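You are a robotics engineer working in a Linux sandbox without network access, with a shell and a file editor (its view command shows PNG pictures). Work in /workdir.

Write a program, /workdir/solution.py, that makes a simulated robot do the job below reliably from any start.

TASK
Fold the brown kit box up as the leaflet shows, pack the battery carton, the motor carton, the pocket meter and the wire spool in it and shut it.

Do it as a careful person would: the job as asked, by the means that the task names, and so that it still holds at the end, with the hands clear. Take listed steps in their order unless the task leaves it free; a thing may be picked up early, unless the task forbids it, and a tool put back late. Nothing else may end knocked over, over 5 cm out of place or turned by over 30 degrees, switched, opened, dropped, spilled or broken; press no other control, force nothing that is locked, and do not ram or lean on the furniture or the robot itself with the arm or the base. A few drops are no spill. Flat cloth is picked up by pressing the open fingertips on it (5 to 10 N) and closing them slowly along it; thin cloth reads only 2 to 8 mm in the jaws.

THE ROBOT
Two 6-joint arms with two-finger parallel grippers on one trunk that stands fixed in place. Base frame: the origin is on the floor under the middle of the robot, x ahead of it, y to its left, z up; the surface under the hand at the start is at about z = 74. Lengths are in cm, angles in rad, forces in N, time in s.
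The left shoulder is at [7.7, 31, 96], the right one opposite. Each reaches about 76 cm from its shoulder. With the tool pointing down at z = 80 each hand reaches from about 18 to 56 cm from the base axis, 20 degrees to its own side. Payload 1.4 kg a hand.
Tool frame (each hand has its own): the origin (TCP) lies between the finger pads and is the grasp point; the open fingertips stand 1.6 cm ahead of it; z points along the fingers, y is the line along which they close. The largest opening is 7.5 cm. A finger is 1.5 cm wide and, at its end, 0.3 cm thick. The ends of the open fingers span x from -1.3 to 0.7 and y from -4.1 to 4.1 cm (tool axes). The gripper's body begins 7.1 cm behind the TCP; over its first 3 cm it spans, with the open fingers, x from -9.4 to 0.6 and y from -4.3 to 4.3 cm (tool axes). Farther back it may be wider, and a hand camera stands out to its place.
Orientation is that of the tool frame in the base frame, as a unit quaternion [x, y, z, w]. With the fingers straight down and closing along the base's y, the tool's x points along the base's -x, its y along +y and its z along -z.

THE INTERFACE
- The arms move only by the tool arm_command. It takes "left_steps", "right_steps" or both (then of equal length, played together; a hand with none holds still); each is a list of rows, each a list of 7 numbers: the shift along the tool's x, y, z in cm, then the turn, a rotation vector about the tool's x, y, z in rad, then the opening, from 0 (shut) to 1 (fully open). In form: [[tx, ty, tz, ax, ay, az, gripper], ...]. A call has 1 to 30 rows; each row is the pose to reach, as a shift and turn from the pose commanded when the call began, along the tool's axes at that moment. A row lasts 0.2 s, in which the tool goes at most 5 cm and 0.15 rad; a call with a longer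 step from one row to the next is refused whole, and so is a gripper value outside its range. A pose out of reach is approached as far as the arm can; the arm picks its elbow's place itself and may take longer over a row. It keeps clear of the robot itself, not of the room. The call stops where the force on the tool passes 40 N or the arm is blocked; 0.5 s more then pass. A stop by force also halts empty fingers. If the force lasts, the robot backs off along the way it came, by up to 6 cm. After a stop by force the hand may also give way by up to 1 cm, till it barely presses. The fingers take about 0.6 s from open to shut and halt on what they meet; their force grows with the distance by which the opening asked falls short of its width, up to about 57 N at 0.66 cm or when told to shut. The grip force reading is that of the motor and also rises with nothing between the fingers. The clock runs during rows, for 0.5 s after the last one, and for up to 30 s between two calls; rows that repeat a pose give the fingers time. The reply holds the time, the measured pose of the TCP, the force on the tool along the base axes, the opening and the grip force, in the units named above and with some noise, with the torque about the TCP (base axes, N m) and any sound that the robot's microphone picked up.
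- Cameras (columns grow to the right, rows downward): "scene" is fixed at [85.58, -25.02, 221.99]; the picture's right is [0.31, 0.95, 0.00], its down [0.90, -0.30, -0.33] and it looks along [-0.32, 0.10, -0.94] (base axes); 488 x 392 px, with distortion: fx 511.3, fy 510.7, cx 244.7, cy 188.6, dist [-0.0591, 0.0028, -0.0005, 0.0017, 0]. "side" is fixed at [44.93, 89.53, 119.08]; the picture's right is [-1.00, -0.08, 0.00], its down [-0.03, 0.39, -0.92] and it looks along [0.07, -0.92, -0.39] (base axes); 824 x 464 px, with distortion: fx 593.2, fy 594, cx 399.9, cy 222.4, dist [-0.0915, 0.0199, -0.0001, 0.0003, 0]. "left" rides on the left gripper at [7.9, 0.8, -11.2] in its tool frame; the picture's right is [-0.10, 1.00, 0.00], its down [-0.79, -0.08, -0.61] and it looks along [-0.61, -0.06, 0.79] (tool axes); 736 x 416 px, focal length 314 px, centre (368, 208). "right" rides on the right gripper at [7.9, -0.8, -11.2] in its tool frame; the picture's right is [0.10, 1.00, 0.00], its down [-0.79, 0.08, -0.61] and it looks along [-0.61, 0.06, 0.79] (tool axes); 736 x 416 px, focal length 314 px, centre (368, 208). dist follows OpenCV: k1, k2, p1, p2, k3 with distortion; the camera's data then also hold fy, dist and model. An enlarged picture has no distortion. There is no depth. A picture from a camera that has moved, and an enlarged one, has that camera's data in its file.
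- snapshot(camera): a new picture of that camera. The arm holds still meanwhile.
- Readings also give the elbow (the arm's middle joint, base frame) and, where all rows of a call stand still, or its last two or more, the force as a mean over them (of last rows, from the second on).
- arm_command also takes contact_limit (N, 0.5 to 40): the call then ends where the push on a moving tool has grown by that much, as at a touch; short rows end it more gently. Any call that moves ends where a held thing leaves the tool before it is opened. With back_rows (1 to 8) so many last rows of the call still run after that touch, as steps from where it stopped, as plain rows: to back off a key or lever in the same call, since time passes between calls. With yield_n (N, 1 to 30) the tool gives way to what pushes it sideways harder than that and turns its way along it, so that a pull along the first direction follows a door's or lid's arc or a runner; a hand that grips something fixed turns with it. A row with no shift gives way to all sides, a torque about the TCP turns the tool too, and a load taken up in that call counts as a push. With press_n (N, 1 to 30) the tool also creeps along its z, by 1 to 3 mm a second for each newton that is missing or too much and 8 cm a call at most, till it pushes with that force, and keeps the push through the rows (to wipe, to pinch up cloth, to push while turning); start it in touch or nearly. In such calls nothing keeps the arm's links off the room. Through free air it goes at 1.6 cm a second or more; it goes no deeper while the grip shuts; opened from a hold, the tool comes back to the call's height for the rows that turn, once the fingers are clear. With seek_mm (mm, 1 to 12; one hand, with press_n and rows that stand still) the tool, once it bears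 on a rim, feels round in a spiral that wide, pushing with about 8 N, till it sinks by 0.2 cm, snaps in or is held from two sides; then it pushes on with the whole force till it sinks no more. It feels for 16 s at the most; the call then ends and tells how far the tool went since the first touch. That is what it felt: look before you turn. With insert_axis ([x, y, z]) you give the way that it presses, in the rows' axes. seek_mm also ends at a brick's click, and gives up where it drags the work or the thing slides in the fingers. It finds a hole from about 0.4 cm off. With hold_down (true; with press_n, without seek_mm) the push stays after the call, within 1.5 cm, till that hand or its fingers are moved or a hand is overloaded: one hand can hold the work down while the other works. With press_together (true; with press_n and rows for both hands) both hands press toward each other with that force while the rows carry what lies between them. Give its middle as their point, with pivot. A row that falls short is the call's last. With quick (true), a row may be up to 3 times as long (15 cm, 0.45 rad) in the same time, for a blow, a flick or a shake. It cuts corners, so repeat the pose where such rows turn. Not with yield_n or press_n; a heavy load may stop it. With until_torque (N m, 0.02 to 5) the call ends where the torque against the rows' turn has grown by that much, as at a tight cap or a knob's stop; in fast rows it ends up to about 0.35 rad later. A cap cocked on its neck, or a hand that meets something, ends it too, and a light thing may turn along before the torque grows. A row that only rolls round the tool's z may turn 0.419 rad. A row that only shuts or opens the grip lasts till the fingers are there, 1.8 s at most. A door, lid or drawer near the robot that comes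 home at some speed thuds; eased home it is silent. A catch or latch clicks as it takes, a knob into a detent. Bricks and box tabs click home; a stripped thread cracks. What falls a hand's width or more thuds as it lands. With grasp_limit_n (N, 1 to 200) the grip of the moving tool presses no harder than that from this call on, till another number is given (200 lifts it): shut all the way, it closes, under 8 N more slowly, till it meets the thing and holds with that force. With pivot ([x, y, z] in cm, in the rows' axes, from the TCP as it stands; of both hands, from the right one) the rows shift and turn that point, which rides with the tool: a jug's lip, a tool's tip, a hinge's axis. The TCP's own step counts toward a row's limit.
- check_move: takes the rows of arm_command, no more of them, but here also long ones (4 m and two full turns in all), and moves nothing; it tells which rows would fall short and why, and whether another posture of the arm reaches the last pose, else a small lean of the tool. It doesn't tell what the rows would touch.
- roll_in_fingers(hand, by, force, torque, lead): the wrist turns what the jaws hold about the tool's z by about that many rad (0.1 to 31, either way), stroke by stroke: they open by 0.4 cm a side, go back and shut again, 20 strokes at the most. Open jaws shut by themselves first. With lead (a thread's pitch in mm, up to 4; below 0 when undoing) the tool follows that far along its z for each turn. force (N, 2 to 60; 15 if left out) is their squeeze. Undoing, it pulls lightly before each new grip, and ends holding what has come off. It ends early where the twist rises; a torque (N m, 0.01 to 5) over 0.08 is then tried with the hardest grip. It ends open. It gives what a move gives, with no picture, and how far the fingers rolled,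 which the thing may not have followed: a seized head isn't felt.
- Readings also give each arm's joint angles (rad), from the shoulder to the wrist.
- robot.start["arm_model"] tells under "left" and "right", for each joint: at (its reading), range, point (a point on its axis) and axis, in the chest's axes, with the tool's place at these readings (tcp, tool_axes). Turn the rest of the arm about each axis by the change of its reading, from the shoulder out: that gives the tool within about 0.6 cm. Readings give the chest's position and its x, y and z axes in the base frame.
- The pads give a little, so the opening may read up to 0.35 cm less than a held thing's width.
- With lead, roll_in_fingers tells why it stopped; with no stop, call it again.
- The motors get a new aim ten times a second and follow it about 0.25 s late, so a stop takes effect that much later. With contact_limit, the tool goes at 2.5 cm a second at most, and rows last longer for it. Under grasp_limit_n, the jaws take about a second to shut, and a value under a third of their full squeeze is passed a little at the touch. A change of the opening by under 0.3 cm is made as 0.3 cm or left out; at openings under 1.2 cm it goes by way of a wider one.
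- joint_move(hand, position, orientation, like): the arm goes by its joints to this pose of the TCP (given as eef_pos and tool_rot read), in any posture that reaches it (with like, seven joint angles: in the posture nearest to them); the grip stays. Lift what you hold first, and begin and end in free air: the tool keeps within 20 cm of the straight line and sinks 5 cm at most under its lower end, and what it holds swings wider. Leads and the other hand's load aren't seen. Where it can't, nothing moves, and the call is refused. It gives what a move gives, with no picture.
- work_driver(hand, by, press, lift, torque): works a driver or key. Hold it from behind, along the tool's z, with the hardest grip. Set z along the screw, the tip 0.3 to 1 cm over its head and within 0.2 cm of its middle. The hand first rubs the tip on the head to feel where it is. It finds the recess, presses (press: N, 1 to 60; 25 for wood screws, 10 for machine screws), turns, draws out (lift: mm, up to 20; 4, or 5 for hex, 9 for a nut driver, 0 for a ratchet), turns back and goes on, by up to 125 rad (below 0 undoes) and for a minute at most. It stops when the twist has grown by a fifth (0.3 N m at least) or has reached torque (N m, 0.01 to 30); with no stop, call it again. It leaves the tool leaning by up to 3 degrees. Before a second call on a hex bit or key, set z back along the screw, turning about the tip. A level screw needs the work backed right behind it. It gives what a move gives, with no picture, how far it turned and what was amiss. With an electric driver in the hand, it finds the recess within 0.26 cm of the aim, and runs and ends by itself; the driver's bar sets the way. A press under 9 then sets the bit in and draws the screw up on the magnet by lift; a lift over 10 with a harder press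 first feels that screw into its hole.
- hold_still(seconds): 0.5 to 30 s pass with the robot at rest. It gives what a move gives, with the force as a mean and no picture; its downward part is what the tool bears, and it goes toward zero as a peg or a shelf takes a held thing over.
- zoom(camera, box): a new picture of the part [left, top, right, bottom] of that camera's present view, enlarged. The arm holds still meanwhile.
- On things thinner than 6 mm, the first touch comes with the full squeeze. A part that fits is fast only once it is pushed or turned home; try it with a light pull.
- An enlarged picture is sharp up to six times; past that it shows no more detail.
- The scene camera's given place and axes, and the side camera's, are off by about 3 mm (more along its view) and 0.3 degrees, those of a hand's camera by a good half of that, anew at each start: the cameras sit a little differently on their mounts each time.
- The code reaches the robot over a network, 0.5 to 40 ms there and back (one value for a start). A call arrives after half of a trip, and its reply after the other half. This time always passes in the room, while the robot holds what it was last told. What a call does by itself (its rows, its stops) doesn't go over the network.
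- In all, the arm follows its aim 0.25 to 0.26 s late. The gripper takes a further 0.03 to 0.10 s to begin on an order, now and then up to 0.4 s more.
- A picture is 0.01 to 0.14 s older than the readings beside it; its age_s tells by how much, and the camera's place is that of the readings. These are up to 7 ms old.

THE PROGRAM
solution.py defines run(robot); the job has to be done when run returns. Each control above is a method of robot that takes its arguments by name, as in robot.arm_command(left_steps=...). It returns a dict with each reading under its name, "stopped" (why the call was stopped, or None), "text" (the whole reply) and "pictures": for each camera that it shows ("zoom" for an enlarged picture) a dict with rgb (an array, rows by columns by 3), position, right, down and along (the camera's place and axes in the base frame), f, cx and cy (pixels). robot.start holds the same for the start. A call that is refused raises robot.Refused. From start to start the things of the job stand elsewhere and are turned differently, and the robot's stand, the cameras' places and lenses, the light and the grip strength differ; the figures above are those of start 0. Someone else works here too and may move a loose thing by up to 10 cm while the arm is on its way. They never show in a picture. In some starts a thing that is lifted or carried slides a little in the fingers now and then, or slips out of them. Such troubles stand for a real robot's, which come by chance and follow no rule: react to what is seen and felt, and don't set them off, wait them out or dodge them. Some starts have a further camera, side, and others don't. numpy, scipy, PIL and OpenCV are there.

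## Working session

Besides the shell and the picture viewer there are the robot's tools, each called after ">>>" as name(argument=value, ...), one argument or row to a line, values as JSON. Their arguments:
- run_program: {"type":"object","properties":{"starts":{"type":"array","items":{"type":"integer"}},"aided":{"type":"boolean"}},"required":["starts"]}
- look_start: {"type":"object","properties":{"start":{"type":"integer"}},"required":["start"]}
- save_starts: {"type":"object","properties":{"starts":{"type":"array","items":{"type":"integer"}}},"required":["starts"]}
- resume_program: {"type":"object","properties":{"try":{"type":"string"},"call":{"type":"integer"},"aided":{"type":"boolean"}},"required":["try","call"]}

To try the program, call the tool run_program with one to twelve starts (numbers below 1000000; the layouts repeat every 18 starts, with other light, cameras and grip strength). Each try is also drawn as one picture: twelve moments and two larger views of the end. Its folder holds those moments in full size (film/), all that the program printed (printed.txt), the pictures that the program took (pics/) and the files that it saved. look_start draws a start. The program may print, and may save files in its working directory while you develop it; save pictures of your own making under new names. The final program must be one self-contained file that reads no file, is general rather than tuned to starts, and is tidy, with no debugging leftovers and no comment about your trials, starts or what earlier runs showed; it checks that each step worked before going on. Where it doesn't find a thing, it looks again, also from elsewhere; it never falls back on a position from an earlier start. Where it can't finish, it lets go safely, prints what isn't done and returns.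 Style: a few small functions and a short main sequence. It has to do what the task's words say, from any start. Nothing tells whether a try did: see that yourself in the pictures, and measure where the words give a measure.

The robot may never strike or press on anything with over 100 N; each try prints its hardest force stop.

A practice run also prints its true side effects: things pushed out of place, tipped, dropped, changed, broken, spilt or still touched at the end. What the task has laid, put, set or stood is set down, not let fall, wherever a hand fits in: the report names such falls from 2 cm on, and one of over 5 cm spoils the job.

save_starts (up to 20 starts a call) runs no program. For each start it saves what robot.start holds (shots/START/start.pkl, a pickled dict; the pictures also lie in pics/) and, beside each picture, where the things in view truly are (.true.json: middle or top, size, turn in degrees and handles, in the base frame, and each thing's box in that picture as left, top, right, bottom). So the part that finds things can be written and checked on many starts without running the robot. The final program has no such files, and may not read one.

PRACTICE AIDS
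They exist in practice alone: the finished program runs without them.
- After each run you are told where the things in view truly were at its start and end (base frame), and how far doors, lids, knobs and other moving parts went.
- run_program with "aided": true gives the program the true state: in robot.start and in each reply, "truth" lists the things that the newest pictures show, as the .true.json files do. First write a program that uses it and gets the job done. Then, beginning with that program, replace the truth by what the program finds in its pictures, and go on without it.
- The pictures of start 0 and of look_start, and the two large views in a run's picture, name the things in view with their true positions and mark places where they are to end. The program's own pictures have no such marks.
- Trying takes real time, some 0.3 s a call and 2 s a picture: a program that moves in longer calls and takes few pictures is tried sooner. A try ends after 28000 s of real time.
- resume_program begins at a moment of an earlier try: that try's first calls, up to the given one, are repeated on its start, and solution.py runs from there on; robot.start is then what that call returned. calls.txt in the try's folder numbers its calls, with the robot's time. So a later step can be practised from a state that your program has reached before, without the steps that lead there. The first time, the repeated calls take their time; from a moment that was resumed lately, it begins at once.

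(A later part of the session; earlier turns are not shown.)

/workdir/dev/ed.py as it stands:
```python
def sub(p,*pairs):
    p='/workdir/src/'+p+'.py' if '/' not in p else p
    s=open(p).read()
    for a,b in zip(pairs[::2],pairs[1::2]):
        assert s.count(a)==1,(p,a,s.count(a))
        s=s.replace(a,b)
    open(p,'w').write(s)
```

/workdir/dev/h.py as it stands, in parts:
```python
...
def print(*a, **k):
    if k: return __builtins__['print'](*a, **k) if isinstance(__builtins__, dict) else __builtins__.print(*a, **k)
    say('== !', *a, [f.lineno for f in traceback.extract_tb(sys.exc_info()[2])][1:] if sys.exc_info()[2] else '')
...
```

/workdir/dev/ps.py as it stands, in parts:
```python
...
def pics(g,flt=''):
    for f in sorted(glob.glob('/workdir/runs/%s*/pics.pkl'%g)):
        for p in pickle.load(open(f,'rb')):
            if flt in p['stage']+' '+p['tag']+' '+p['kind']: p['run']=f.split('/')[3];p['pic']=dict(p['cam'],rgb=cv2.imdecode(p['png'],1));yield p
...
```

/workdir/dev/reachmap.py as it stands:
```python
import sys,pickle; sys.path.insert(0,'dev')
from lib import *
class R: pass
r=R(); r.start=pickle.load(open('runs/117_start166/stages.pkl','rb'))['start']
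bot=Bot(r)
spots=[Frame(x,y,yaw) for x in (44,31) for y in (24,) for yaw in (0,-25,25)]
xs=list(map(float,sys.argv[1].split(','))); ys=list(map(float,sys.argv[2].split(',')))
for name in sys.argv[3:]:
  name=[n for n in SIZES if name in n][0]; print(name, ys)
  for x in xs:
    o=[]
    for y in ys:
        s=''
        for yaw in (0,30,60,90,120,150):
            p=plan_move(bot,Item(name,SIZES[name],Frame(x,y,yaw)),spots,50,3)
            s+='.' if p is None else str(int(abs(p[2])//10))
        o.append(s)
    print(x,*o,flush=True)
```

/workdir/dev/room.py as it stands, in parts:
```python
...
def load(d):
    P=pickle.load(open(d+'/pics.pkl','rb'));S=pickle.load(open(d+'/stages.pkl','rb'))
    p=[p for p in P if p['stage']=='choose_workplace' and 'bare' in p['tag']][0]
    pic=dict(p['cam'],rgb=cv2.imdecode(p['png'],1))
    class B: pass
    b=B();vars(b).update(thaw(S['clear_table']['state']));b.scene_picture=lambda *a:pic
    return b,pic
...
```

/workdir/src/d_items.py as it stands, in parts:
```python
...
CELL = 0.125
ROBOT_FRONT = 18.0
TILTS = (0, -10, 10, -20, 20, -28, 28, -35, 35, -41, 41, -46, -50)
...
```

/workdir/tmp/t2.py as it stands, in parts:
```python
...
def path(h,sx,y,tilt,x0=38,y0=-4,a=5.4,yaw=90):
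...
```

```bash
cd /workdir; grep -E "==|!!|batt" runs/118_start166/log.txt | cut -c1-170
```

```text
== clear_table call 108 t=184
#113 move_item.grasp:925  batt@21.8,26.5,0.8 y166 t0 |l g7.50 30.0,24.3,4.0 e0.0,0.0,0.1 F-0,0,-0
== ! clear_table: the battery carton is not in the jaws [986, 889, 920, 939, 937, 287]
#129 !! ["left hand out of reach, approached as far as the arm can: row 1 (row 1: the arm would meet the robot's body; short by 0.5 cm and 0.0 rad)"] None
== ! clear_table: a pose was out of reach [986, 889, 919, 925, 364, 345, 1604, 303, 312]
#145 move_item.grasp:930  batt@21.7,26.1,0.8 y167 t0 |l g5.21 21.7,26.4,1.3 e0.1,-0.1,0.1 F-2,2,3
#146 carry.go:936  batt@21.9,26.1,3.3 y167 t1 |l g5.21 22.0,26.4,3.8 e0.4,-0.1,-0.3 F3,-1,-4
#147 carry.go:936  batt@34.2,29.5,3.5 y178 t1 |l g5.21 34.3,29.9,3.8 e0.3,-0.1,-0.3 F-8,-2,1
#148 carry.go:936  batt@34.5,29.6,0.8 y178 t0 |l g5.20 34.5,29.9,1.1 e0.5,-0.1,-0.1 F-7,1,4
== fold_far_side call 196 t=0
== END BW=-0 FW=-0 IW=0 LBE=0 LFE=-0 LLWg=0 LS=0 L=0 LF=0 RBE=0 RFE=-0 RLWg=0 RS=0 WT=-0
```

```bash
cd /workdir && grep -E "^#1(2[4-9]|3|4[0-5])" runs/118_start166/log.txt | cut -c1-130; python3 - <<'E'
import sys,pickle; sys.path.insert(0,'dev')
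from lib import *
np.set_printoptions(precision=1,suppress=True)
P=pickle.load(open('runs/118_start166/pics.pkl','rb'))
for p in P:
    if p['kind']=='left' and p['n']<150: print(p['n'],p['cam']['position'],p['cam']['along'],p['cam']['right'])
E
```

```text
#125 move_one.move_item:908  |l g7.35 22.2,27.9,7.5 e0.1,0.1,0.0 F-0,2,1
#126 move_one.move_item:908  |l g7.35 22.2,27.9,7.5 e0.1,0.1,0.0 F-0,0,0
#127 move_item.hand_picture:405 wait 
#129 !! ["left hand out of reach, approached as far as the arm can: row 1 (row 1: the arm would meet the robot's body; short by 0.
#131 move_item.grasp:925  |l g7.35 22.1,27.8,7.0 e-0.1,0.1,0.0 F1,-0,-1
#132 run.let_go:396  |l g7.35 21.9,27.1,5.3 e-0.1,0.1,0.0 F-0,0,-0
#133 run.let_go:396  |l g7.35 21.9,27.1,5.3 e-0.1,0.1,0.0 F0,1,1
#134 run.let_go:396  |l g7.35 22.2,28.2,9.0 e-0.1,-0.1,-0.1 F-0,-1,-2
#135 run.let_go:399  |l g7.35 25.1,50.9,20.0 e0.1,-0.1,0.0 F-1,-1,-1
#139 move_one.move_item:908  |l g7.35 22.2,28.0,7.5 e0.1,0.2,0.0 F0,0,0
#140 move_one.move_item:908  |l g7.35 22.2,27.9,7.4 e0.0,0.1,0.0 F0,1,0
#141 move_item.hand_picture:405 wait 
#143 move_item.grasp:925  |l g7.35 21.6,26.5,3.9 e0.0,0.0,0.0 F0,1,0
#144 move_item.grasp:927  |l g7.32 21.9,26.4,1.3 e0.3,-0.1,0.1 F0,2,3
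#145 move_item.grasp:930  batt@21.7,26.1,0.8 y167 t0 |l g5.21 21.7,26.4,1.3 e0.1,-0.1,0.1 F-2,2,3
112 [22.6 27.1 93.3] [ 0.6 -0.2 -0.8] [0.4 0.9 0. ]
128 [20.7 24.7 95.1] [ 0.1  0.3 -1. ] [-0.9  0.4 -0. ]
142 [20.6 24.6 95. ] [ 0.1  0.3 -1. ] [-0.9  0.4 -0. ]
```

```bash
cd /workdir && sed -i 's/^ROBOT_FRONT = 18.0/ROBOT_FRONT = 19.0/' src/d_items.py && grep -n ROBOT_FRONT src/* && ./B final && timeout 300 python3 dev/reachmap.py 19,21,23,25 10,20,30 battery meter; cat src/b_see.py | sed -n 95,179p
```

```text
src/d_items.py:9:ROBOT_FRONT = 19.0
src/d_items.py:152:    return (hull[2:, 2].min() > TABLE_Z + 0.9 and hull[2:, 0].min() > ROBOT_FRONT
battery carton [10.0, 20.0, 30.0]
19.0 444444 444444 444444
21.0 333333 333333 333333
23.0 211211 211211 211211
25.0 000000 000000 000000
pocket meter [10.0, 20.0, 30.0]
19.0 444444 444444 444444
21.0 333333 333333 333333
23.0 221212 221212 221212
25.0 220002 220002 220002
        points, _, normals = placed(edges, Frame(guess.x, guess.y, yaw), picture).transpose(1, 0, 2)
        rays = points - picture['position']
        cells = ((points + rays * (TABLE_Z - points[:, 2:]) / rays[:, 2:] - guess.origin) / step).round().astype(int)
        pattern = np.zeros((2 * reach + 1, 2 * reach + 1, 2), np.float32)
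        np.add.at(pattern, (cells[:, 1] + reach, cells[:, 0] + reach), -normals[:, :2])
        _, score, _, (i, j) = cv2.minMaxLoc(cv2.matchTemplate(slope, pattern, cv2.TM_CCORR))
        if score > best[0]:
            best = score, Frame(*grid[j + reach, i + reach, :2], yaw)
    return best[1]


def find_edges(brown, camera, edges, span):
    """Pixels within `span` of the outline where brown ends, the normals there, and which were found."""
    points, along, outward = edges.transpose(1, 0, 2)
    pixels = project(camera, points)
    normals = (project(camera, points + 0.05 * along) - pixels)[:, ::-1] * (1, -1)
    normals *= np.sign(((project(camera, points + 0.05 * outward) - pixels) * normals).sum(1))[:, None]
    normals /= length(normals)[:, None] + 1e-12
    ticks = np.arange(-span - 4, span + 4.1, 0.5)
    profile = sample(brown, pixels[:, None] + ticks[:, None] * normals[:, None])
    drop = np.nan_to_num(profile[:, 4:-12] - profile[:, 12:-4])
    row, near = np.arange(len(pixels))[:, None], drop.argmax(1)[:, None] + np.arange(4, 13)
    weight = np.nan_to_num(profile[row, near - 1] - profile[row, near + 1]).clip(0) ** 2
    offset = (weight * ticks[near]).sum(1) / (weight.sum(1) + 1e-9)
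    return pixels + offset[:, None] * normals, normals, drop.max(1) > 0.08


def fit_outline(picture, model, size, spans):
    """Fit `model`, which maps `size` numbers of about unit spread to a camera and an outline.

    Returns the numbers, the share of the outline that was seen, and the (points, pixels, normals) of it.
    """
    brown, x = brownness(picture), np.zeros(size)
    for span in spans:
        pixels, normals, found = find_edges(brown, *model(x), span)

        def misses(x):
            camera, edges = model(x)
            return np.r_[((project(camera, edges[:, 0]) - pixels) * normals).sum(1)[found], x * span / 10]
        x = least_squares(misses, x, loss='cauchy', f_scale=span / 5, x_scale=1.0, diff_step=None).x
    found[found] = abs(misses(x)[:-size]) < 1.2
    return x, found.mean(), (model(x)[1][found, 0], pixels[found], normals[found])


def fit_frame(picture, edges, guess, radius=14, yaws=np.arange(-30, 31, 2)):
    """The frame of the outline in a picture, and the share of the outline that was seen."""
    rough = search_outline(picture, edges, guess, radius, yaws)
    x, share, _ = fit_outline(picture, lambda x: (picture, placed(edges, rough.shifted(*x), picture)), 3, (8, 4, 3))
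    return rough.shifted(*x), share


def find_box(bot, edges):
    """Look for the box from above, and if that fails with either hand; it becomes the present frame."""
    middle = edges[:, 0].mean(0)
    for source in ('scene', 'wide', 'right', 'left'):
        if source == 'scene':
            picture = bot.scene_picture(bot.box.world(middle), length(edges[:, 0] - middle).max() + 3)
        elif source == 'wide':
            bot.park()
            picture = bot.scene_picture(bot.box.world(middle), 45)
        else:
            picture = look_down(bot, source, bot.box.world(middle), 30)
            bot.park(source)
        frame, share = fit_frame(picture, edges, bot.box)
        if share > 0.45:
            bot.frame = bot.box = frame
            return frame
    raise Trouble('the box is not to be seen')


def look_down(bot, hand, spot, distance):
    """A picture of a spot on the table, from as steeply above as the hand's camera gets."""
    arm, frame, bot.frame = bot.arms[hand], bot.frame, TABLE
    heading = bearing(*(spot - arm.points[0])[1::-1])
    for lean in (10, 0, -10, -20, -30):
        R = rz(heading) @ ry(lean) @ DOWN
        goal = Goal(spot - TABLE.origin - R @ (np.array([-0.4, 0, 0.92]) * distance), R, OPEN, point=(7.9, 0, -11.2))
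        if bot.reaches(hand, goal):
            break
    bot.rise(hand, 8)
    bot.swing(hand, goal.about(np.array(TIP)), 5)
    bot.frame = frame
    return bot.hand_picture(hand)
```

```bash
cd /workdir && ./S 107_start111 fold_front 14 42 150 | cut -c1-120; grep -n "zoom\|joint_move" runs/111_start146/calls.txt | sed -n '/^40/,/^42/p'; grep -n "zoom\|joint_move" runs/107_start111/calls.txt | tail -22 | head -8
```

```text
#354 hold_far_sid:1210  B-0.4,-1.1,0 y-1 t0 |r g7.49 3.5,-0.3,0.2 e-0.2,-0.3,-0.1 F4,0,10
#355 hold_far_sid:1211 LS=86 B-0.1,-1.1,0 y-1 t0 |r g5.14 3.7,-0.3,0.1 e0,-0.3,-0.2 F1,-1,17
#356 roll_front_o:1237 FW=30 IW=8 WT=9 B-0.1,-1.1,0 y-1 t0 |l g0.77 1.1,16.2,4.8 e0.1,-0.6,0.9 F0,1,-2 |r g5.14 3.8,-0.3
#357 roll_front_o:1237 FW=36 IW=5 WT=6 B-0.1,-1.1,0 y-1 t0 |l g3.50 0.9,14.4,5.2 e-0.1,-0.5,0.5 F1,2,-1 |r g5.14 3.7,-0.
#358 roll_front_o:1237 FW=56 LFE=85 B-0.1,-1.1,0 y-1 t0 |l g4.41 0.8,11.1,4.8 e-0.2,0,-0.1 F0,4,4 |r g5.14 3.7,-0.3,0.1 
#359 roll_front_o:1237 FW=81 IW=1 LFE=88 RFE=89 WT=2 B-0.1,-1.1,0 y-1 t0 |l g4.65 0.8,8.5,4.9 e-0.2,-0.8,0.6 F-3,5,8 |r 
#360 roll_front_o:1237 FW=78 B-0.1,-1.1,0 y-1 t0 |l g4.65 0.6,8.8,4.7 e-0.4,-0.5,0.4 F0,4,8 |r g5.14 3.8,-0.3,0.2 e0.1,-
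#361 roll_front_o:1237 FW=51 LFE=84 RFE=86 B-0.1,-1.1,0 y-1 t0 |l g4.38 -1.1,11.2,1.2 e-2.1,1.9,-3.1 F-3,3,-1 |r g5.14 3
#362 roll_front_o:1237 FW=61 B-0.1,-1.1,0 y-1 t0 |l g4.38 -0.6,11.7,1.8 e-1.6,2.4,-2.5 F-7,6,1 |r g5.14 3.7,-0.4,0.1 e0,
#363 roll_front_o:1237 FW=69 IW=4 LFE=87 WT=4 B-0.1,-1.1,0 y-1 t0 |l g3.81 -0.2,11.1,1.8 e-1.2,1.8,-1.8 F-3,5,2 |r g5.14
#364 roll_front_o:1237  B-0.1,-1.1,0 y-1 t0 |l g3.39 -0.1,10.9,1.8 e-1.1,1.5,-0.9 F1,0,3 |r g5.14 3.7,-0.4,0.1 e0,-0.4,-
#365 roll_front_o:1237 FW=57 IW=14 WT=14 B-0.1,-1.1,0 y-1 t0 |l g3.74 -0.1,11.1,1.2 e-1.1,1.7,-0.8 F3,0,11 |r g5.14 3.7,
#366 roll_front_o:1237 FW=41 IW=18 LFE=83 WT=33 B-0.1,-1.1,0 y-1 t0 |l g3.78 -0.1,11.9,0.1 e-1.1,2.5,-0.2 F-2,4,18 |r g5
#367 roll_front_o:1237 FW=50 IW=11 WT=25 B-0.1,-1.1,0 y-1 t0 |l g3.33 0,11.0,1.0 e-1.0,1.6,0.6 F8,-3,3 |r g5.14 3.7,-0.3
#368 roll_front_o:1238 FW=54 WT=22 B-0.1,-1.1,0 y-1 t0 |l g3.33 0,10,1.2 e-1.0,0.6,0.8 F0,1,3
#369 roll_front_o:1238  B-0.1,-1.2,0 y-1 t0 |l g3.33 0,10,1.2 e-1.0,0.6,0.8 F0,2,3
== ! fold_front: the doubled front wall is not in the jaws [1266, 1238, 283, 287]
#383 slide_box:998 FW=46 |r g7.31 -3.1,-4.1,6.6 e-0.1,-0.1,0.1 F-2,-1,0
#384 slide_box:998  |r g7.31 -2.9,-4.1,1.4 e0.1,-0.1,0.1 F5,2,-1
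#385 slide_box:999 FW=43 B-1.3,3.4,0 |r g7.35 -4.3,0.6,0.2 e0.2,0.1,-0.1 F-1,-3,7
#386 slide_box:1000  B-1.3,3.4,0 |r g7.31 -4.3,0.5,0.2 e0,-0.1,-0.1 F-6,-3,3
#390 get_under_fr:1192  |l g00 1.1,22.8,8.0 e0.1,0.2,0 F2,0,-2
#391 get_under_fr:1192  |l g00 1.0,22.6,1.1 e0,0,0 F-3,0,2
#392 get_under_fr:1193  |r g3.11 -8.6,1.8,7.1 e0.1,-0.2,0.1 F1,1,1
#393 get_under_fr:1193  |r g3.11 -8.7,1.9,2.4 e0,-0.1,0.1 F0,-1,3
#394 get_under_fr:1194  B0.2,-0.1,0.1 |r g0.24 -8.7,2.0,2.4 e0,0,0.1 F-1,-1,0
#395 get_under_fr:1195 RS=80 B-0.2,-0.2,1.4 y0 t7 |r g0.24 -9.0,1.8,4.8 e-0.2,-0.2,-0.3 F0,-1,-0
#396 get_under_fr:1197  B-0.2,-0.2,1.4 y0 t7 |l g00 0.9,17.8,0.1 e-0.1,0.2,-0.2 F-1,0,1
#397 get_under_fr:1199 RS=85 B0.1,-0.1,0.4 y0 t2 |r g0.24 -8.7,1.9,3.1 e0.1,-0.1,0.1 F0,0,0
#398 get_under_fr:1200  B0.2,-0.1,0.1 |r g3.04 -8.8,2.0,3.1 e0,0,0.1 F1,0,1
#399 hold_far_sid:1209  B0.2,-0.1,0.1 |r g3.04 -8.8,2.0,7.8 e0,-0.1,-0.2 F1,0,-2
#400 hold_far_sid:1209  B0.2,-0.1,0.1 |r g7.24 3.6,0,8.1 e-0.1,0,0.1 F-10,-1,1
#401 hold_far_sid:1209  B0.2,-0.1,0.1 |r g7.24 3.8,0.1,1.6 e0.1,0.1,0.3 F-1,-1,3
#402 hold_far_sid:1210  |r g7.24 3.5,-0.3,0.2 e-0.2,-0.3,-0.1 F-5,-1,12
#403 hold_far_sid:1211 LFE=86 LS=90 B0.3,0,0 |r g5.11 4.0,-0.3,0.2 e0.3,-0.3,-0.1 F1,-1,17
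#404 roll_front_o:1237  B0.3,0,0 |l g0.80 1.2,15.7,5.7 e0.2,-1.1,1.7 F1,0,-2 |r g5.11 3.9,-0.2,0.1 e0.2,-0.2,-0.2 F0,-1,
#405 roll_front_o:1237 FW=61 B0.3,0,0 |l g3.50 0.9,13.9,5.7 e-0.1,-1.0,1.0 F0,1,-1 |r g5.11 3.9,-0.2,0.1 e0.2,-0.2,-0.2 
#406 roll_front_o:1237 FW=80 LFE=89 RFE=88 WT=20 B0.3,0,0 |l g4.38 0.8,10.3,5.7 e-0.2,-0.7,0.8 F-3,3,3 |r g5.11 3.9,-0.2
#407 roll_front_o:1237 FW=91 LFE=91 RFE=91 WT=18 B0.3,0,0 |l g4.65 0.8,8.6,5.0 e-0.2,-0.8,0.7 F1,3,4 |r g5.11 3.9,-0.2,0
#408 roll_front_o:1237  B0.3,0,0 |l g4.65 0.7,8.7,4.9 e-0.3,-0.6,0.6 F-5,5,9 |r g5.11 4.0,-0.2,0.2 e0.3,-0.2,-0.1 F1,-2,
#409 roll_front_o:1237 FW=88 B0.3,0,0 |l g4.30 0.6,9.0,4.8 e-0.4,-0.3,0.5 F-3,3,10 |r g5.11 3.9,-0.2,0.1 e0.2,-0.2,-0.2 
#410 roll_front_o:1237 FW=60 LFE=88 RFE=86 B0.3,0,0 |l g4.38 -0.3,11.4,1.7 e-1.3,2.1,-2.6 F-3,2,0 |r g5.11 4.0,-0.2,0.2 
264:264 491.0 s zoom
281:281 533.5 s zoom
296:296 575.2 s zoom
311:311 616.7 s zoom
326:326 656.5 s zoom
341:341 696.2 s zoom
380:380 772.5 s joint_move
381:381 773.3 s joint_move
```

```bash
cd /workdir && python3 - <<'E'
import sys; sys.path.insert(0,'dev')
from ed import sub
sub('e_fold', "np.interp(angle, (20, 70), (0, 4.4))", "np.interp(angle, (20, 80), (0, 5.8))", "inner, 2.8, 0.2)", "inner, 2.4, 0.2)")
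E
ONCE=1 ./B raise_lid 111 fold_front >/dev/null; sed -n '404,417p' runs/111_start146/calls.txt | tr '\n' ';'; sed -n '368,384p' runs/107_start111/calls.txt | tr '\n' ';'
```

```text
404 801.6 s arm_command;405 802.5 s arm_command;406 803.8 s arm_command;407 805.0 s arm_command;408 809.9 s arm_command;409 810.6 s arm_command;410 811.8 s arm_command;411 813.1 s arm_command;412 818.6 s arm_command;413 819.4 s joint_move;414 820.1 s joint_move;415 820.1 s zoom;416 824.3 s arm_command;417 825.4 s arm_command;368 744.4 s arm_command;369 745.9 s arm_command;370 747.5 s arm_command;371 748.6 s arm_command;372 750.0 s arm_command;373 751.4 s arm_command;374 756.6 s arm_command;375 757.5 s arm_command;376 763.3 s arm_command;377 764.6 s arm_command;378 765.8 s arm_command;379 771.8 s arm_command;380 772.5 s joint_move;381 773.3 s joint_move;382 773.3 s zoom;383 777.2 s arm_command;384 778.3 s arm_command;
```

>>> resume_program(
  try="111_start146",
  call=353,
  aided=true,
)

```text
start 146: the program ran to its end; ended at 782 s after 43 calls; force stops 0; side effects: none; picture: runs/119_start146/film.png
truly, at the start (base frame, cm): brown kit box middle [38.2, -5.9, 74.1], turned 150.0 degrees; battery carton middle [38.7, 26.8, 74.8], turned -158.0 degrees; brown kit box inside top [38.1, -6.0, 74.3], turned 150.0 degrees; motor carton middle [66.0, 28.5, 75.1], turned 178.0 degrees; pocket meter middle [30.0, 33.0, 75.0], turned -50.0 degrees; wire spool middle [54.7, 14.3, 75.0], turned 92.0 degrees; brown kit box right side middle [28.5, -0.4, 74.1], turned to 0.0 degrees (shut 90.0, open 0.0); brown kit box right back ear middle [22.9, -10.4, 74.1], turned to 0.0 degrees (shut 90.0, open 0.0); brown kit box right front ear middle [34.4, 9.8, 74.1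], turned to -0.0 degrees (shut 90.0, open 0.0); brown kit box back wall middle [32.4, -15.9, 74.1], turned to -0.0 degrees (shut 90.0, open 0.0); brown kit box front wall middle [43.9, 4.2, 74.1], turned to -0.0 degrees (shut 90.0, open 0.0); brown kit box wall top middle [45.3, 6.6, 74.1], turned to -0.0 degrees (shut 90.0, open 0.0); brown kit box right lid wing middle [18.0, -20.8, 74.1], turned to 0.0 degrees (shut 90.0, open 0.0); brown kit box inner wall middle [46.6, 8.9, 74.1], turned to -0.0 degrees (shut 90.0, open 0.0); brown kit box left side middle [47.8, -11.3, 74.1], turned to 0.0 degrees (shut 90.0, open 0.0); brown kit box lid middle [27.0, -25.5, 74.1], turned to 0.0 degrees (shut 90.0, open 0.0)
truly, at the end (base frame, cm): brown kit box middle [40.1, -9.6, 74.2], turned 180.0 degrees; battery carton middle [41.7, 29.5, 74.8], turned -180.0 degrees; brown kit box inside top [40.1, -9.7, 74.3], turned 180.0 degrees; motor carton middle [55.5, 29.7, 75.1], turned -179.0 degrees; pocket meter middle [48.8, 29.6, 75.0], turned 1.0 degrees; wire spool middle [35.0, 29.6, 75.0], turned 12.0 degrees; brown kit box left side middle [48.8, -9.6, 76.6], turned to 89.2 degrees (shut 90.0, open 0.0); brown kit box wall top middle [40.2, -0.7, 79.0], turned to 90.1 degrees (shut 90.0, open 0.0); brown kit box inner wall middle [40.2, -1.1, 76.6], turned to 89.0 degrees (shut 90.0, open 0.0); brown kit box front wall middle [40.2, -0.4, 76.6], turned to 89.4 degrees (shut 90.0, open 0.0); brown kit box left back ear middle [46.1, -18.4, 76.6], turned to 90.4 degrees (shut 90.0, open 0.0); brown kit box left front ear middle [45.9, -0.7, 76.6], turned to 89.6 degrees (shut 90.0, open 0.0); brown kit box right front ear middle [34.4, -0.7, 76.6], turned to 89.6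 degrees (shut 90.0, open 0.0); brown kit box back wall middle [40.1, -21.1, 74.1], turned to -0.0 degrees (shut 90.0, open 0.0); brown kit box right side middle [31.5, -9.6, 76.6], turned to 90.0 degrees (shut 90.0, open 0.0); brown kit box right back ear middle [34.2, -18.4, 76.5], turned to 90.2 degrees (shut 90.0, open 0.0)
truly, parts that move: brown kit box right side turns from 90 (shut) to 0 (open) degrees: 0 at the start, 0 to 90 on the way, 90 at the end; brown kit box right back ear turns from 90 (shut) to 0 (open) degrees: 0 at the start, 0 to 90.2 on the way, 90.2 at the end; brown kit box right front ear turns from 90 (shut) to 0 (open) degrees: -0 at the start, -0 to 92.7 on the way, 89.6 at the end; brown kit box back wall turns from 90 (shut) to 0 (open) degrees: -0 at the start, -0.9 to 0.7 on the way, -0 at the end; brown kit box front wall turns from 90 (shut) to 0 (open) degrees: -0 at the start, -0 to 90.6 on the way, 89.4 at the end; brown kit box wall top turns from 90 (shut) to 0 (open) degrees: -0 at the start, -0.1 to 97.7 on the way, 90.1 at the end; brown kit box right lid wing turns from 90 (shut) to 0 (open) degrees: 0 at the start, 0 to 0.2 on the way, 0.2 at the end; brown kit box inner wall turns from 90 (shut) to 0 (open) degrees: -0 at the start, -0 to 109.9 on the way, 89 at the end
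```

```bash
cd /workdir; ./S 119_start146 fold_front 15 22 120
```

```text
#370 hold_far_sid:1220 LS=90 B0.2,-0.5,0 |r g5.12 3.9,-0.3,0.3 e0.2,-0.3,0 F-1,0,17
#371 roll_front_o:1246 FW=30 IW=8 WT=9 B0.2,-0.5,0 |l g0.86 1.2,16.1,4.3 e0.2,-0.3,0.8 F0,3,-2 |r g5.12 3.9,-0.3,0.3 e0.
#372 roll_front_o:1246 FW=59 LFE=88 RFE=86 B0.2,-0.5,0 |l g3.83 1.0,14.4,4.5 e0,-0.5,0.6 F-2,2,0 |r g5.12 4.0,-0.3,0.4 e
#373 roll_front_o:1246 FW=87 RFE=89 WT=7 B0.2,-0.5,0 |l g5.84 1.0,11.3,3.9 e0,-0.7,0.8 F-1,2,2 |r g5.12 4.0,-0.3,0.4 e0.
#374 roll_front_o:1246 FW=90 IW=12 LFE=90 WT=22 B0.2,-0.5,0 |l g4.72 0.8,8.9,3.9 e-0.2,-0.5,-0.4 F6,2,-1 |r g5.12 4.0,-0
#375 roll_front_o:1246 RFE=92 WT=46 B0.2,-0.5,0 |l g4.72 0.9,9.0,3.6 e-0.1,-0.4,-0.7 F1,1,4 |r g5.12 4.0,-0.3,0.3 e0.3,-
#376 roll_front_o:1246 WT=72 B0.2,-0.5,0 |l g4.46 1.1,9.3,3.3 e0.1,0,-1.0 F-6,2,6 |r g5.12 4.0,-0.3,0.3 e0.3,-0.3,0 F-2,
#377 roll_front_o:1246 FW=88 RFE=90 RS=90 WT=97 B0.2,-0.5,0 |l g4.16 1.0,9.7,3.2 e0,0.4,-1.1 F-2,2,6 |r g5.12 4.0,-0.4,0
#378 roll_front_o:1246 IW=20 B0.2,-0.5,0 |l g3.86 1.0,9.4,3.4 e0,0.1,-0.2 F-2,2,5 |r g5.12 4.0,-0.4,0.3 e0.3,-0.4,0 F1,-
#379 roll_front_o:1246 IW=32 B0.2,-0.5,0 |l g3.33 1.1,9.1,2.7 e0.1,-0.2,0.1 F-3,2,6 |r g5.12 4.0,-0.4,0.3 e0.3,-0.4,0 F1
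#380 roll_front_o:1246 IW=56 B0.2,-0.5,0 |l g3.63 1.0,9.3,0 e0,-0.1,-2.0 F8,-4,5 |r g5.12 4.0,-0.3,0.3 e0.3,-0.3,0 F-2,-
#381 roll_front_o:1246  B0.2,-0.5,0 |l g3.89 0.9,9.6,-0.2 e-0.1,0.2,-0.5 F0,4,16 |r g5.12 4.0,-0.3,0.3 e0.3,-0.3,0 F-1,0
#382 !!  row 4 (left hand): the held thing left the tool
#385 roll_front_o:1246 IW=77 WT=87 B0.1,-0.5,0 |l g2.24 0.9,8.8,0.1 e-0.1,-0.6,-0.3 F2,1,1 |r g4.98 4.1,-0.6,0.3 e0.4,-0
#385 roll_front_o:1246  B0.1,-0.5,0 |l g2.24 0.9,8.8,0.1 e-0.1,-0.6,-0.3 F2,1,1 |r g4.98 4.1,-0.6,0.3 e0.4,-0.6,0 F-4,-1
#386 roll_front_o:1247 IW=110 WT=70 B0.1,-0.5,0 |l g0.86 0.9,8.7,0.1 e-0.1,-0.7,-0.3 F3,-1,-2
#387 lock_front:1253  B0.1,-0.5,0 |l g0.86 0.9,8.6,0.1 e0,-0.1,0 F-2,4,-1
#388 lock_front:1255 IW=105 WT=76 B0.1,-0.5,0 |l g0.92 0.8,8.8,0.8 e0,0.1,0.6 F7,-5,-1
#389 !! ['heard: click, click'] None
#389 lock_front:1256 IW=99 WT=82 B0.1,-0.5,0 |l g0.92 0.9,9.0,-0.4 e0,0.2,-0.6 F1,0,22
#390 lock_front:1259  B0.1,-0.5,0 |l g0.92 0.9,8.7,0.1 e0,0,0 F9,-6,-2
#391 lock_front:1262  B0.1,-0.5,0 |l g00 -0.1,8.0,6.4 e-0.1,0,-0.3 F2,-3,0
```

```bash
cd /workdir && ls && wc -l src/* && cat B
```

```text
B
L
S
V
dev
mk
pics
runs
shots
solution.py
src
start0
tmp
  423 src/a_core.py
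  179 src/b_see.py
  106 src/c_cal.py
  240 src/d_items.py
  326 src/e_fold.py
  225 src/f_lid.py
   39 src/g_main.py
 1538 total
#!/bin/bash
# B final | B [STOP [TRIES STAGE]]  (X=extra file)
cd /workdir
python3 - "$@" <<'PY'
import sys,glob,os
a=sys.argv[1:]
s='\n\n\n'.join(open(f).read().strip('\n') for f in sorted(glob.glob('src/*.py')))+'\n'
open('dev/lib.py','w').write(s)
if a[:1]!=['final']:
    s+='\nONCE=%r'%bool(os.environ.get('ONCE'))+'\nSTOP=%r\nRESUME=%r\n'%(a[0] if a else None,tuple(a[1:3]) or None)+open('dev/h.py').read()
    if os.environ.get('X'): s+=open('dev/'+os.environ['X']+'.py').read()
open('solution.py','w').write(s)
if len(a)>2:
    import pickle
    for t in a[1].split(','):
        for f in glob.glob('runs/%s_*/stages.pkl'%t): print(f.split('/')[1],pickle.load(open(f,'rb')).get(a[2],{}).get('n'))
PY
python3 -c "import runpy;runpy.run_path('/workdir/solution.py')"; python3 -m pyflakes solution.py 2>/dev/null | head
```

```bash
cd /workdir && cat src/a_core.py src/g_main.py
```

```text
"""Fold the kit box as the leaflet shows, pack the four things in it and shut it.

Lengths are in cm, forces in N, moments in N cm and angles in degrees. Goals are given in a frame
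that stands on the table. The box's frame has its origin in the middle of the floor, y toward the
front wall and x toward the side that is far from the robot.
"""
from contextlib import suppress
from dataclasses import dataclass, field, replace

import cv2
import numpy as np
from scipy.optimize import least_squares
from scipy.spatial.transform import Rotation

DEG = np.pi / 180
X, Y, Z = np.eye(3)
TABLE_Z = 74.0
DOWN = np.diag([-1.0, 1.0, -1.0])                   # fingers straight down, closing along y
TIP = (0.1, 0.0, 1.8)                               # between the fingertips, in the tool's frame
OPEN = 7.5
BLOCKED = 9.2                                       # a command much farther than this from the hand counts as blocked
JOINTS = [0, 1, 3, 4, 5, 6]
STIFFNESS = np.array([80, 80, 80, 10, 10, 10.0])    # of the joints, N m per rad
HULL = np.array([(0, 4, 1.8), (0, -4, 1.8), (-9.4, 4.3, -7), (-9.4, -4.3, -7), (0.6, 4.3, -7),
                 (0.6, -4.3, -7), (10, 0, -11), (-7.5, 0, -17), (-4.4, 0, -20)])
PARK = {'left': (25, 51, 20), 'right': (25, -52, 20)}


class Trouble(Exception):
    """A step did not come out as it should."""


class GivenUp(Exception):
    """A step went wrong time after time."""


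# ---------------------------------------------------------------- geometry

def turn(axis, degrees=1 / DEG):
    return cv2.Rodrigues(np.asarray(axis, float) * degrees * DEG)[0]


def rx(degrees):
    return turn(X, degrees)


def ry(degrees):
    return turn(Y, degrees)


def rz(degrees):
    return turn(Z, degrees)


def rotvec(R):
    return Rotation.from_matrix(R).as_rotvec()


def sin(degrees):
    return np.sin(degrees * DEG)


def cos(degrees):
    return np.cos(degrees * DEG)


def bearing(across, along):
    return np.arctan2(across, along) / DEG


def length(v):
    return np.linalg.norm(v, axis=-1)


class Frame:
    """A place and heading on the table."""

    def __init__(self, x, y, yaw):
        self.x, self.y, self.yaw = x, y, yaw
        self.origin, self.R = np.array([x, y, TABLE_Z]), rz(yaw)

    def world(self, p):
        return self.origin + np.asarray(p, float) @ self.R.T

    def local(self, p):
        return (p - self.origin) @ self.R

    def shifted(self, x, y, yaw=0):
        return Frame(*self.world((x, y, 0))[:2], self.yaw + yaw)

    def near(self, other, distance, degrees):
        return length(self.origin - other.origin) < distance and abs(self.yaw - other.yaw) < degrees


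TABLE = Frame(0, 0, 0)


@dataclass
class Goal:
    """The tool's point `point` stands at `p`; there it exerts the force F and the moment M."""
    p: np.ndarray
    R: np.ndarray
    gap: float = 0.0
    F: np.ndarray = field(default=(0, 0, 0))
    M: np.ndarray = field(default=(0, 0, 0))
    point: np.ndarray = field(default=TIP)

    def __post_init__(self):
        self.p, self.F, self.M, self.point = (np.array(v, float) for v in (self.p, self.F, self.M, self.point))

    def but(self, **changes):
        return replace(self, **changes)

    def by(self, *shift, **changes):
        return replace(self, p=self.p + shift, **changes)

    def slack(self, **changes):
        return replace(self, F=(0, 0, 0), M=(0, 0, 0), **changes)

    def above(self, z):
        return self.slack(p=(*self.p[:2], max(z, self.p[2])))

    def about(self, point):
        """The same goal, told for another point of the tool."""
        d = self.R @ (point - self.point)
        return replace(self, p=self.p + d, M=self.M - np.cross(d, self.F), point=point)

    def moved(self, R, shift):
        return replace(self, p=R @ self.p + shift, R=R @ self.R, F=R @ self.F, M=R @ self.M)


# ---------------------------------------------------------------- arms

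class Arm:
    """Kinematics of one arm, with the errors that the calibration finds."""

    def __init__(self, hand, start):
        model, chest = start['arm_model'][hand], np.array(start['chest position'])
        self.zero, self.limits = np.array(model['at'])[JOINTS], np.array(model['range'])[JOINTS]
        self.points, self.axes = np.array(model['point'])[JOINTS] + chest, np.array(model['axis'])[JOINTS]
        self.axes /= length(self.axes)[:, None]
        self.tcp = np.array(model['tcp']) + chest
        self.tool = Rotation.from_matrix(np.array(model['tool_axes']).T).as_matrix()
        self.errors = np.zeros((4, 6))      # joint offsets, sag, the stand's pose, the camera's mount
        self.q = self.sent = self.zero      # the goal's joint angles, and those last commanded
        self.trim = np.zeros(6)             # added to the command against the joints' friction
        self.goal = Goal(self.tcp, self.tool, OPEN, point=(0, 0, 0))
        self.taken_at = np.inf              # the height at which the jaws last took hold

    def nominal(self, q):
        """The TCP's place and axes as they would be read, and the joints' axes and places."""
        R, t, axes, points = np.eye(3), np.zeros(3), [], []
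        for axis, point, angle in zip(self.axes, self.points, q - self.zero):
            axes.append(R @ axis)
            points.append(R @ point + t)
            Q = turn(axis * angle)
            R, t = R @ Q, t + R @ (point - Q @ point)
        return R @ self.tcp + t, R @ self.tool, np.array(axes), np.array(points)

    def weight(self, q):
        """Rough torque of the arm's own weight on each joint."""
        p, R, axes, points = self.nominal(q)
        centres = [*(points[1:4] + points[2:5]) / 2, p + R @ (-4.4, 0, -10)]
        torque = np.zeros(6)
        for centre, kg, n in zip(centres, (1.47, 0.98, 0.5, 1.0), (2, 3, 4, 6)):
            d = centre - points[:n]
            torque[:n] += 0.0981 * kg * (axes[:n, 1] * d[:, 0] - axes[:n, 0] * d[:, 1])
        return torque

    def actual(self, q):
        """Like `nominal`, but where the hand truly is."""
        offset, sag, stand, _ = self.errors
        p, R, axes, points = self.nominal(q + DEG * (offset + sag * self.weight(q) * (1, .1, .1, 1, 1, 1)))
        Q = turn(stand[:3], 1)
        return self.points[0] + Q @ (p - self.points[0]) + stand[3:] / 2, Q @ R, axes, points

    def solve(self, goal, q, margin=0.02):
        """Joint angles near q for a goal in the base frame, or None."""
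        for _ in range(40):
            p, R, axes, points = self.actual(q)
            error = np.r_[goal.p - goal.R @ goal.point - p, 20 * rotvec(goal.R @ R.T)]
            if length(error) < 0.01:
                break
            J = np.vstack([np.cross(axes, p - points).T, 20 * axes.T])
            step = np.linalg.solve(J.T @ J + 0.5 * np.eye(6), J.T @ error)
            q = np.clip(q + step * min(1, 0.4 / abs(step).max()), *(self.limits + (margin, -margin)).T)
        return q if length(error) < 0.3 else None

    def posture(self, goal, margin=0.02, elbow=0.45):
        """Joint angles for a goal that may be far from the present pose, or None."""
        for roll in (0, 1.5, -1.5):
            q = self.solve(goal, np.array([0, 0.7, 1.4, 0.9, 1.57, roll]), margin)
            if q is not None and q[2] > elbow:
                return q
        return None

    def command(self, q, goal):
        """Joint angles to command so that the soft joints exert the goal's force and moment."""
        p, _, axes, points = self.actual(q)
        push = (np.cross(axes, goal.p - points) @ goal.F + axes @ goal.M) / 100 / STIFFNESS
        return q + self.trim + push * min(1, BLOCKED / (length(self.actual(q + push)[0] - p) + 1e-9))

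    def hull(self, q):
        p, R = self.actual(q)[:2]
        return p + HULL @ R.T

    def rows(self, path):
        """Rows of arm_command for a list of (joint angles, gap)."""
        p0, R0 = self.nominal(self.sent)[:2]
        poses = [(*self.nominal(step[:6])[:2], step[6]) for step in path]
        self.sent = path[-1][:6]
        return [np.r_[(p - p0) @ R0, rotvec(R0.T @ R), np.clip(gap / OPEN, 0, 1)].tolist() for p, R, gap in poses]

    def rows_needed(self, q0, q1, cm=4.6, rad=0.14):
        (p0, R0), (p1, R1) = self.nominal(q0[:6])[:2], self.nominal(q1[:6])[:2]
        return int(np.ceil(max(1, length(p1 - p0) / cm, length(rotvec(R0.T @ R1)) / rad)))


class Bot:
    """Moves the hands to goals in `frame` and takes pictures."""

    def __init__(self, robot):
        self.robot, self.reading, self.heard = robot, robot.start, ''
        self.arms = {hand: Arm(hand, robot.start) for hand in ('left', 'right')}
        self.frame = self.box = self.workplace = self.outpost = TABLE
        self.scene_error = np.eye(3), np.zeros(3)
        self.items, self.walls_up = {}, False

    def joints(self, hand):
        return np.array(self.reading[hand + '_joint angles'])[JOINTS]

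    def gap(self, hand):
        return self.reading[hand + '_finger_gap']

    def goal(self, hand):
        """The hand's last goal, in the present frame."""
        return self.arms[hand].goal.moved(self.frame.R.T, self.frame.local(0))

    def where(self, hand, point=None):
        """Where a point of the tool (by default the last goal's) truly is, in the present frame."""
        p, R = self.arms[hand].actual(self.joints(hand))[:2]
        return self.frame.local(p + R @ (self.arms[hand].goal.point if point is None else point))

    def to_world(self, goal):
        return goal.moved(self.frame.R, self.frame.origin)

    def reaches(self, hand, *goals, margin=0.06, elbow=0.55):
        return all(self.arms[hand].posture(self.to_world(goal), margin, elbow) is not None for goal in goals)

    def line(self, hand, goals, speed, spin):
        """(joint angles, goal) for every 0.2 s of a straight way through the goals."""
        arm = self.arms[hand]
        a, q, path = arm.goal, arm.q, []
        for b in map(self.to_world, goals if isinstance(goals, list) else [goals]):
            a = a.about(b.point)
            twist = rotvec(a.R.T @ b.R)
            n = max(1, length(b.p - a.p) * 5 / speed, length(twist) * 5 / spin / DEG, length(b.F - a.F) / 4)
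            for t in np.linspace(0, 1, int(np.ceil(n)) + 1)[1:]:
                mix = {k: (1 - t) * getattr(a, k) + t * getattr(b, k) for k in ('p', 'gap', 'F', 'M')}
                goal = b.but(R=a.R @ turn(twist * t), **mix)
                q = arm.solve(goal, q)
                if q is None:
                    raise Trouble(f'the {hand} hand cannot reach {goal.p.round(1)}')
                path.append((q, goal))
            a = b
        return path

    def move(self, hand, goals, other=None, speed=15, spin=35, hold=0, grip=None):
        """Move a hand straight through its goals, and with it the other hand through `other`."""
        paths = {hand: self.line(hand, goals, speed, spin)}
        if other is not None:
            paths[opposite(hand)] = self.line(opposite(hand), other, speed, spin)
        n = max(map(len, paths.values()))
        self.play({h: [path[min(len(path), -(-k * len(path) // n)) - 1] for k in range(1, n + hold + 1)]
                   for h, path in paths.items()}, grip)
        return self.gap(hand)

    def take(self, hand, goals, what, thickness=(0.1, 0.6), grip=200, hold=3, speed=15):
        """Shut the jaws along the goals, and check that they hold something of the right thickness."""
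        if self.move(hand, goals, speed=speed, hold=hold, grip=grip) > thickness[1]:
            self.move(hand, self.goal(hand), hold=4)
        self.arms[hand].taken_at = self.goal(hand).about(np.array(TIP)).p[2]
        self.check(hand, what, thickness)

    def check(self, hand, what, thickness=(0.1, 0.6)):
        if not thickness[0] < self.gap(hand) < thickness[1]:
            raise Trouble(f'{what} is not in the jaws')

    def play(self, paths, grip=None, jolts=2):
        steps = {h: [np.r_[self.arms[h].sent, self.arms[h].goal.gap]] for h in paths}
        for stage in zip(*paths.values()):
            ends = {h: np.r_[self.arms[h].command(q, goal), goal.gap] for h, (q, goal) in zip(paths, stage)}
            n = max(self.arms[h].rows_needed(steps[h][-1], ends[h]) for h in paths)
            for h in paths:
                steps[h] += list(np.linspace(steps[h][-1], ends[h], n + 1)[1:])
        for h in paths:
            self.arms[h].q, self.arms[h].goal = paths[h][-1]
        for row in range(1, len(steps[h]), 30):
            rows = {h + '_steps': self.arms[h].rows(steps[h][row:row + 30]) for h in paths}
            self.reading = self.robot.arm_command(**rows, **({'grasp_limit_n': grip} if grip else {}))
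            self.heard += ''.join(line for line in self.reading['text'].split('\n') if 'heard' in line)
            if self.reading['stopped'] or 'out of reach' in self.reading['text']:
                return self.halted(paths, jolts)

    def halted(self, paths, jolts):
        """Go on after a stop if only card slid off a pad, or a pad jolted."""
        stop, rows = self.reading['stopped'] or 'a pose was out of reach', max(map(len, paths.values()))
        paths = {h: paths.get(h, [(arm.q, arm.goal)] * rows) for h, arm in self.arms.items()}
        self.command_anew()
        jolted = 'force on the tool' in stop and all(length(paths[h][-1][1].p - self.arms[h].goal.p) < 9 for h in paths)
        if not ('left the tool' in stop or jolted and jolts):
            raise Trouble(stop)
        behind = sum(length(np.array([q for q, _ in path]) - self.arms[h].q) for h, path in paths.items())
        self.play({h: path[behind.argmin():] + path[-1:] for h, path in paths.items()}, None, jolts - jolted)

    def command_anew(self):
        """Rows count from the commanded poses, which a stop changes: set them to where the hands stand."""
        for _ in range(3):
            stopped = False
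            for hand, arm in self.arms.items():
                arm.q = arm.sent = self.joints(hand)
                arm.goal = Goal(*arm.actual(arm.q)[:2], arm.goal.gap, point=(0, 0, 0))
                p, R = arm.nominal(arm.q)[:2]
                with suppress(self.robot.Refused):
                    self.reading = self.robot.joint_move(hand=hand, position=p.tolist(),
                                                         orientation=Rotation.from_matrix(R).as_quat().tolist(),
                                                         like=self.reading[hand + '_joint angles'])
                    stopped = stopped or self.reading['stopped']
            if not stopped:
                return

    def swing(self, hand, goal, floor=0):
        """Go to a goal through free air by the joints, with the fingertips not below `floor`."""
        arm, goal = self.arms[hand], self.to_world(goal)
        start, end = arm.goal.about(goal.point), arm.posture(goal)
        if end is None:
            raise Trouble(f'the {hand} hand cannot reach {goal.p.round(1)}')
        arm.trim, path = np.zeros(6), []
        for t in (1 - cos(np.linspace(0, 180, arm.rows_needed(arm.q, end, 2.8, 0.095) + 1)[1:])) / 2:
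            q = arm.q + t * (end - arm.q)
            p, R = arm.actual(q)[:2]
            step = Goal(p + R @ goal.point, R, start.gap + t * (goal.gap - start.gap), point=goal.point)
            lifted = arm.solve(step.above(TABLE_Z + floor), q)
            path.append((q if lifted is None else lifted, step))
        self.play({hand: path + [(end, goal)]})

    def overhead(self, hand, goal, z):
        """The goal raised to the height z, and drawn in toward the shoulder if the arm needs that."""
        inward = (self.frame.local(self.arms[hand].points[0]) - goal.p) * (1, 1, 0)
        for cm in (0, 1, 2, 3, 5, 8):
            raised = goal.above(z).by(*cm * inward / length(inward))
            if self.reaches(hand, raised, margin=0.03):
                return raised
        return goal.above(z)

    def rise(self, hand, z):
        here = self.goal(hand).about(np.array(TIP))
        if here.p[2] < z - 0.3:
            self.move(hand, [here.slack(), self.overhead(hand, here, z)])

    def hop(self, hand, goal, z=8):
        """Go up to the height z, over and down to the goal."""
        self.rise(hand, z)
        self.swing(hand, self.overhead(hand, goal, z), z)
        if goal.p[2] < z:
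            self.move(hand, goal)

    def settle(self, hand, within=0.2):
        """Take out what the joints' friction leaves between a free hand and its goal."""
        arm = self.arms[hand]
        for _ in range(2):
            if length(self.where(hand) - self.goal(hand).p) < within:
                break
            arm.trim = np.clip(arm.trim + 0.8 * (arm.q - self.joints(hand)), -0.04, 0.04)
            self.move(hand, self.goal(hand))

    def parked(self, hand):
        return length(self.arms[hand].goal.about(np.array(TIP)).p - TABLE.world(PARK[hand])) < 1

    def park(self, *hands):
        frame, self.frame = self.frame, TABLE
        for hand in hands or self.arms:
            if not self.parked(hand):
                self.rise(hand, 9)
                self.swing(hand, Goal(PARK[hand], DOWN, self.arms[hand].goal.gap), 9)
        self.frame = frame

    def let_go(self, hand):
        """Set down what the hand holds, open it, draw it back along its fingers and park it."""
        here = self.goal(hand).about(np.array(TIP)).slack()
        if here.gap == 0 and self.gap(hand) > 0.1:
            here.p[2] = min(here.p[2], self.arms[hand].taken_at)
        free = here.but(gap=min(OPEN, self.gap(hand) + 1.5))
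        for goals in () if self.parked(hand) else ([here], [free, free], [free.by(*-4 * free.R[:, 2])]):
            with suppress(Trouble):
                self.move(hand, goals, speed=6)
        for _ in range(3):
            with suppress(Trouble):
                self.park(hand)

    def wait(self, seconds):
        self.reading = self.robot.hold_still(seconds=seconds)

    def hand_picture(self, hand):
        self.wait(1)
        picture = self.robot.snapshot(camera=hand)['pictures'][hand]
        return hand_camera(self.arms[hand], self.joints(hand), picture)

    def scene_picture(self, centre, radius):
        """An enlarged picture from above of the table round `centre`."""
        camera = self.robot.start['pictures']['scene']
        height, width = camera['rgb'].shape[:2]
        half = min(radius * camera['f'] / ((centre - camera['position']) @ camera['along']), height / 2 - 1)
        half = np.array([half * width / height, half])
        middle = np.clip(project(camera, centre), half, (width, height) - half)
        box = np.r_[middle - half, middle + half].astype(int).tolist()
        return moved_camera(self.robot.zoom(camera='scene', box=box)['pictures']['zoom'], *self.scene_error)


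def opposite(hand):
    return 'left' if hand == 'right' else 'right'


# ---------------------------------------------------------------- the job

STEPS = [(calibrate, 'find the blank'),
         (choose_workplace, 'find the things to pack'),
         (clear_table, 'make room'),
         (fold_far_side, 'fold the far side'),
         (fold_near_side, 'fold the near side'),
         (crease_near_side, 'crease the near side'),
         (fold_ears, 'fold the ears'),
         (fold_front, 'fold and lock the front wall'),
         (raise_lid, 'raise the back wall and the lid'),
         (fold_wings, 'fold the wings'),
         (fold_flap, 'fold the flap'),
         (pack, 'pack the things'),
         (shut, 'shut the lid')]


def attempt(bot, step, *args):
    """Do a step. Where it goes wrong, let go and begin it anew."""
    for _ in range(4):
        try:
            return step(bot, *args)
        except (Trouble, bot.robot.Refused) as trouble:
            print(f'{step.__name__}: {trouble}')
            bot.let_go('right')
            bot.let_go('left')
            bot.command_anew()
    raise GivenUp


def run(robot):
    bot = Bot(robot)
    for done, (step, _) in enumerate(STEPS):
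        try:
            attempt(bot, step)
        except GivenUp:
            print('Not done:', '; '.join(what for _, what in STEPS[done:]))
            return
    print('The box is folded, packed and shut.')
```

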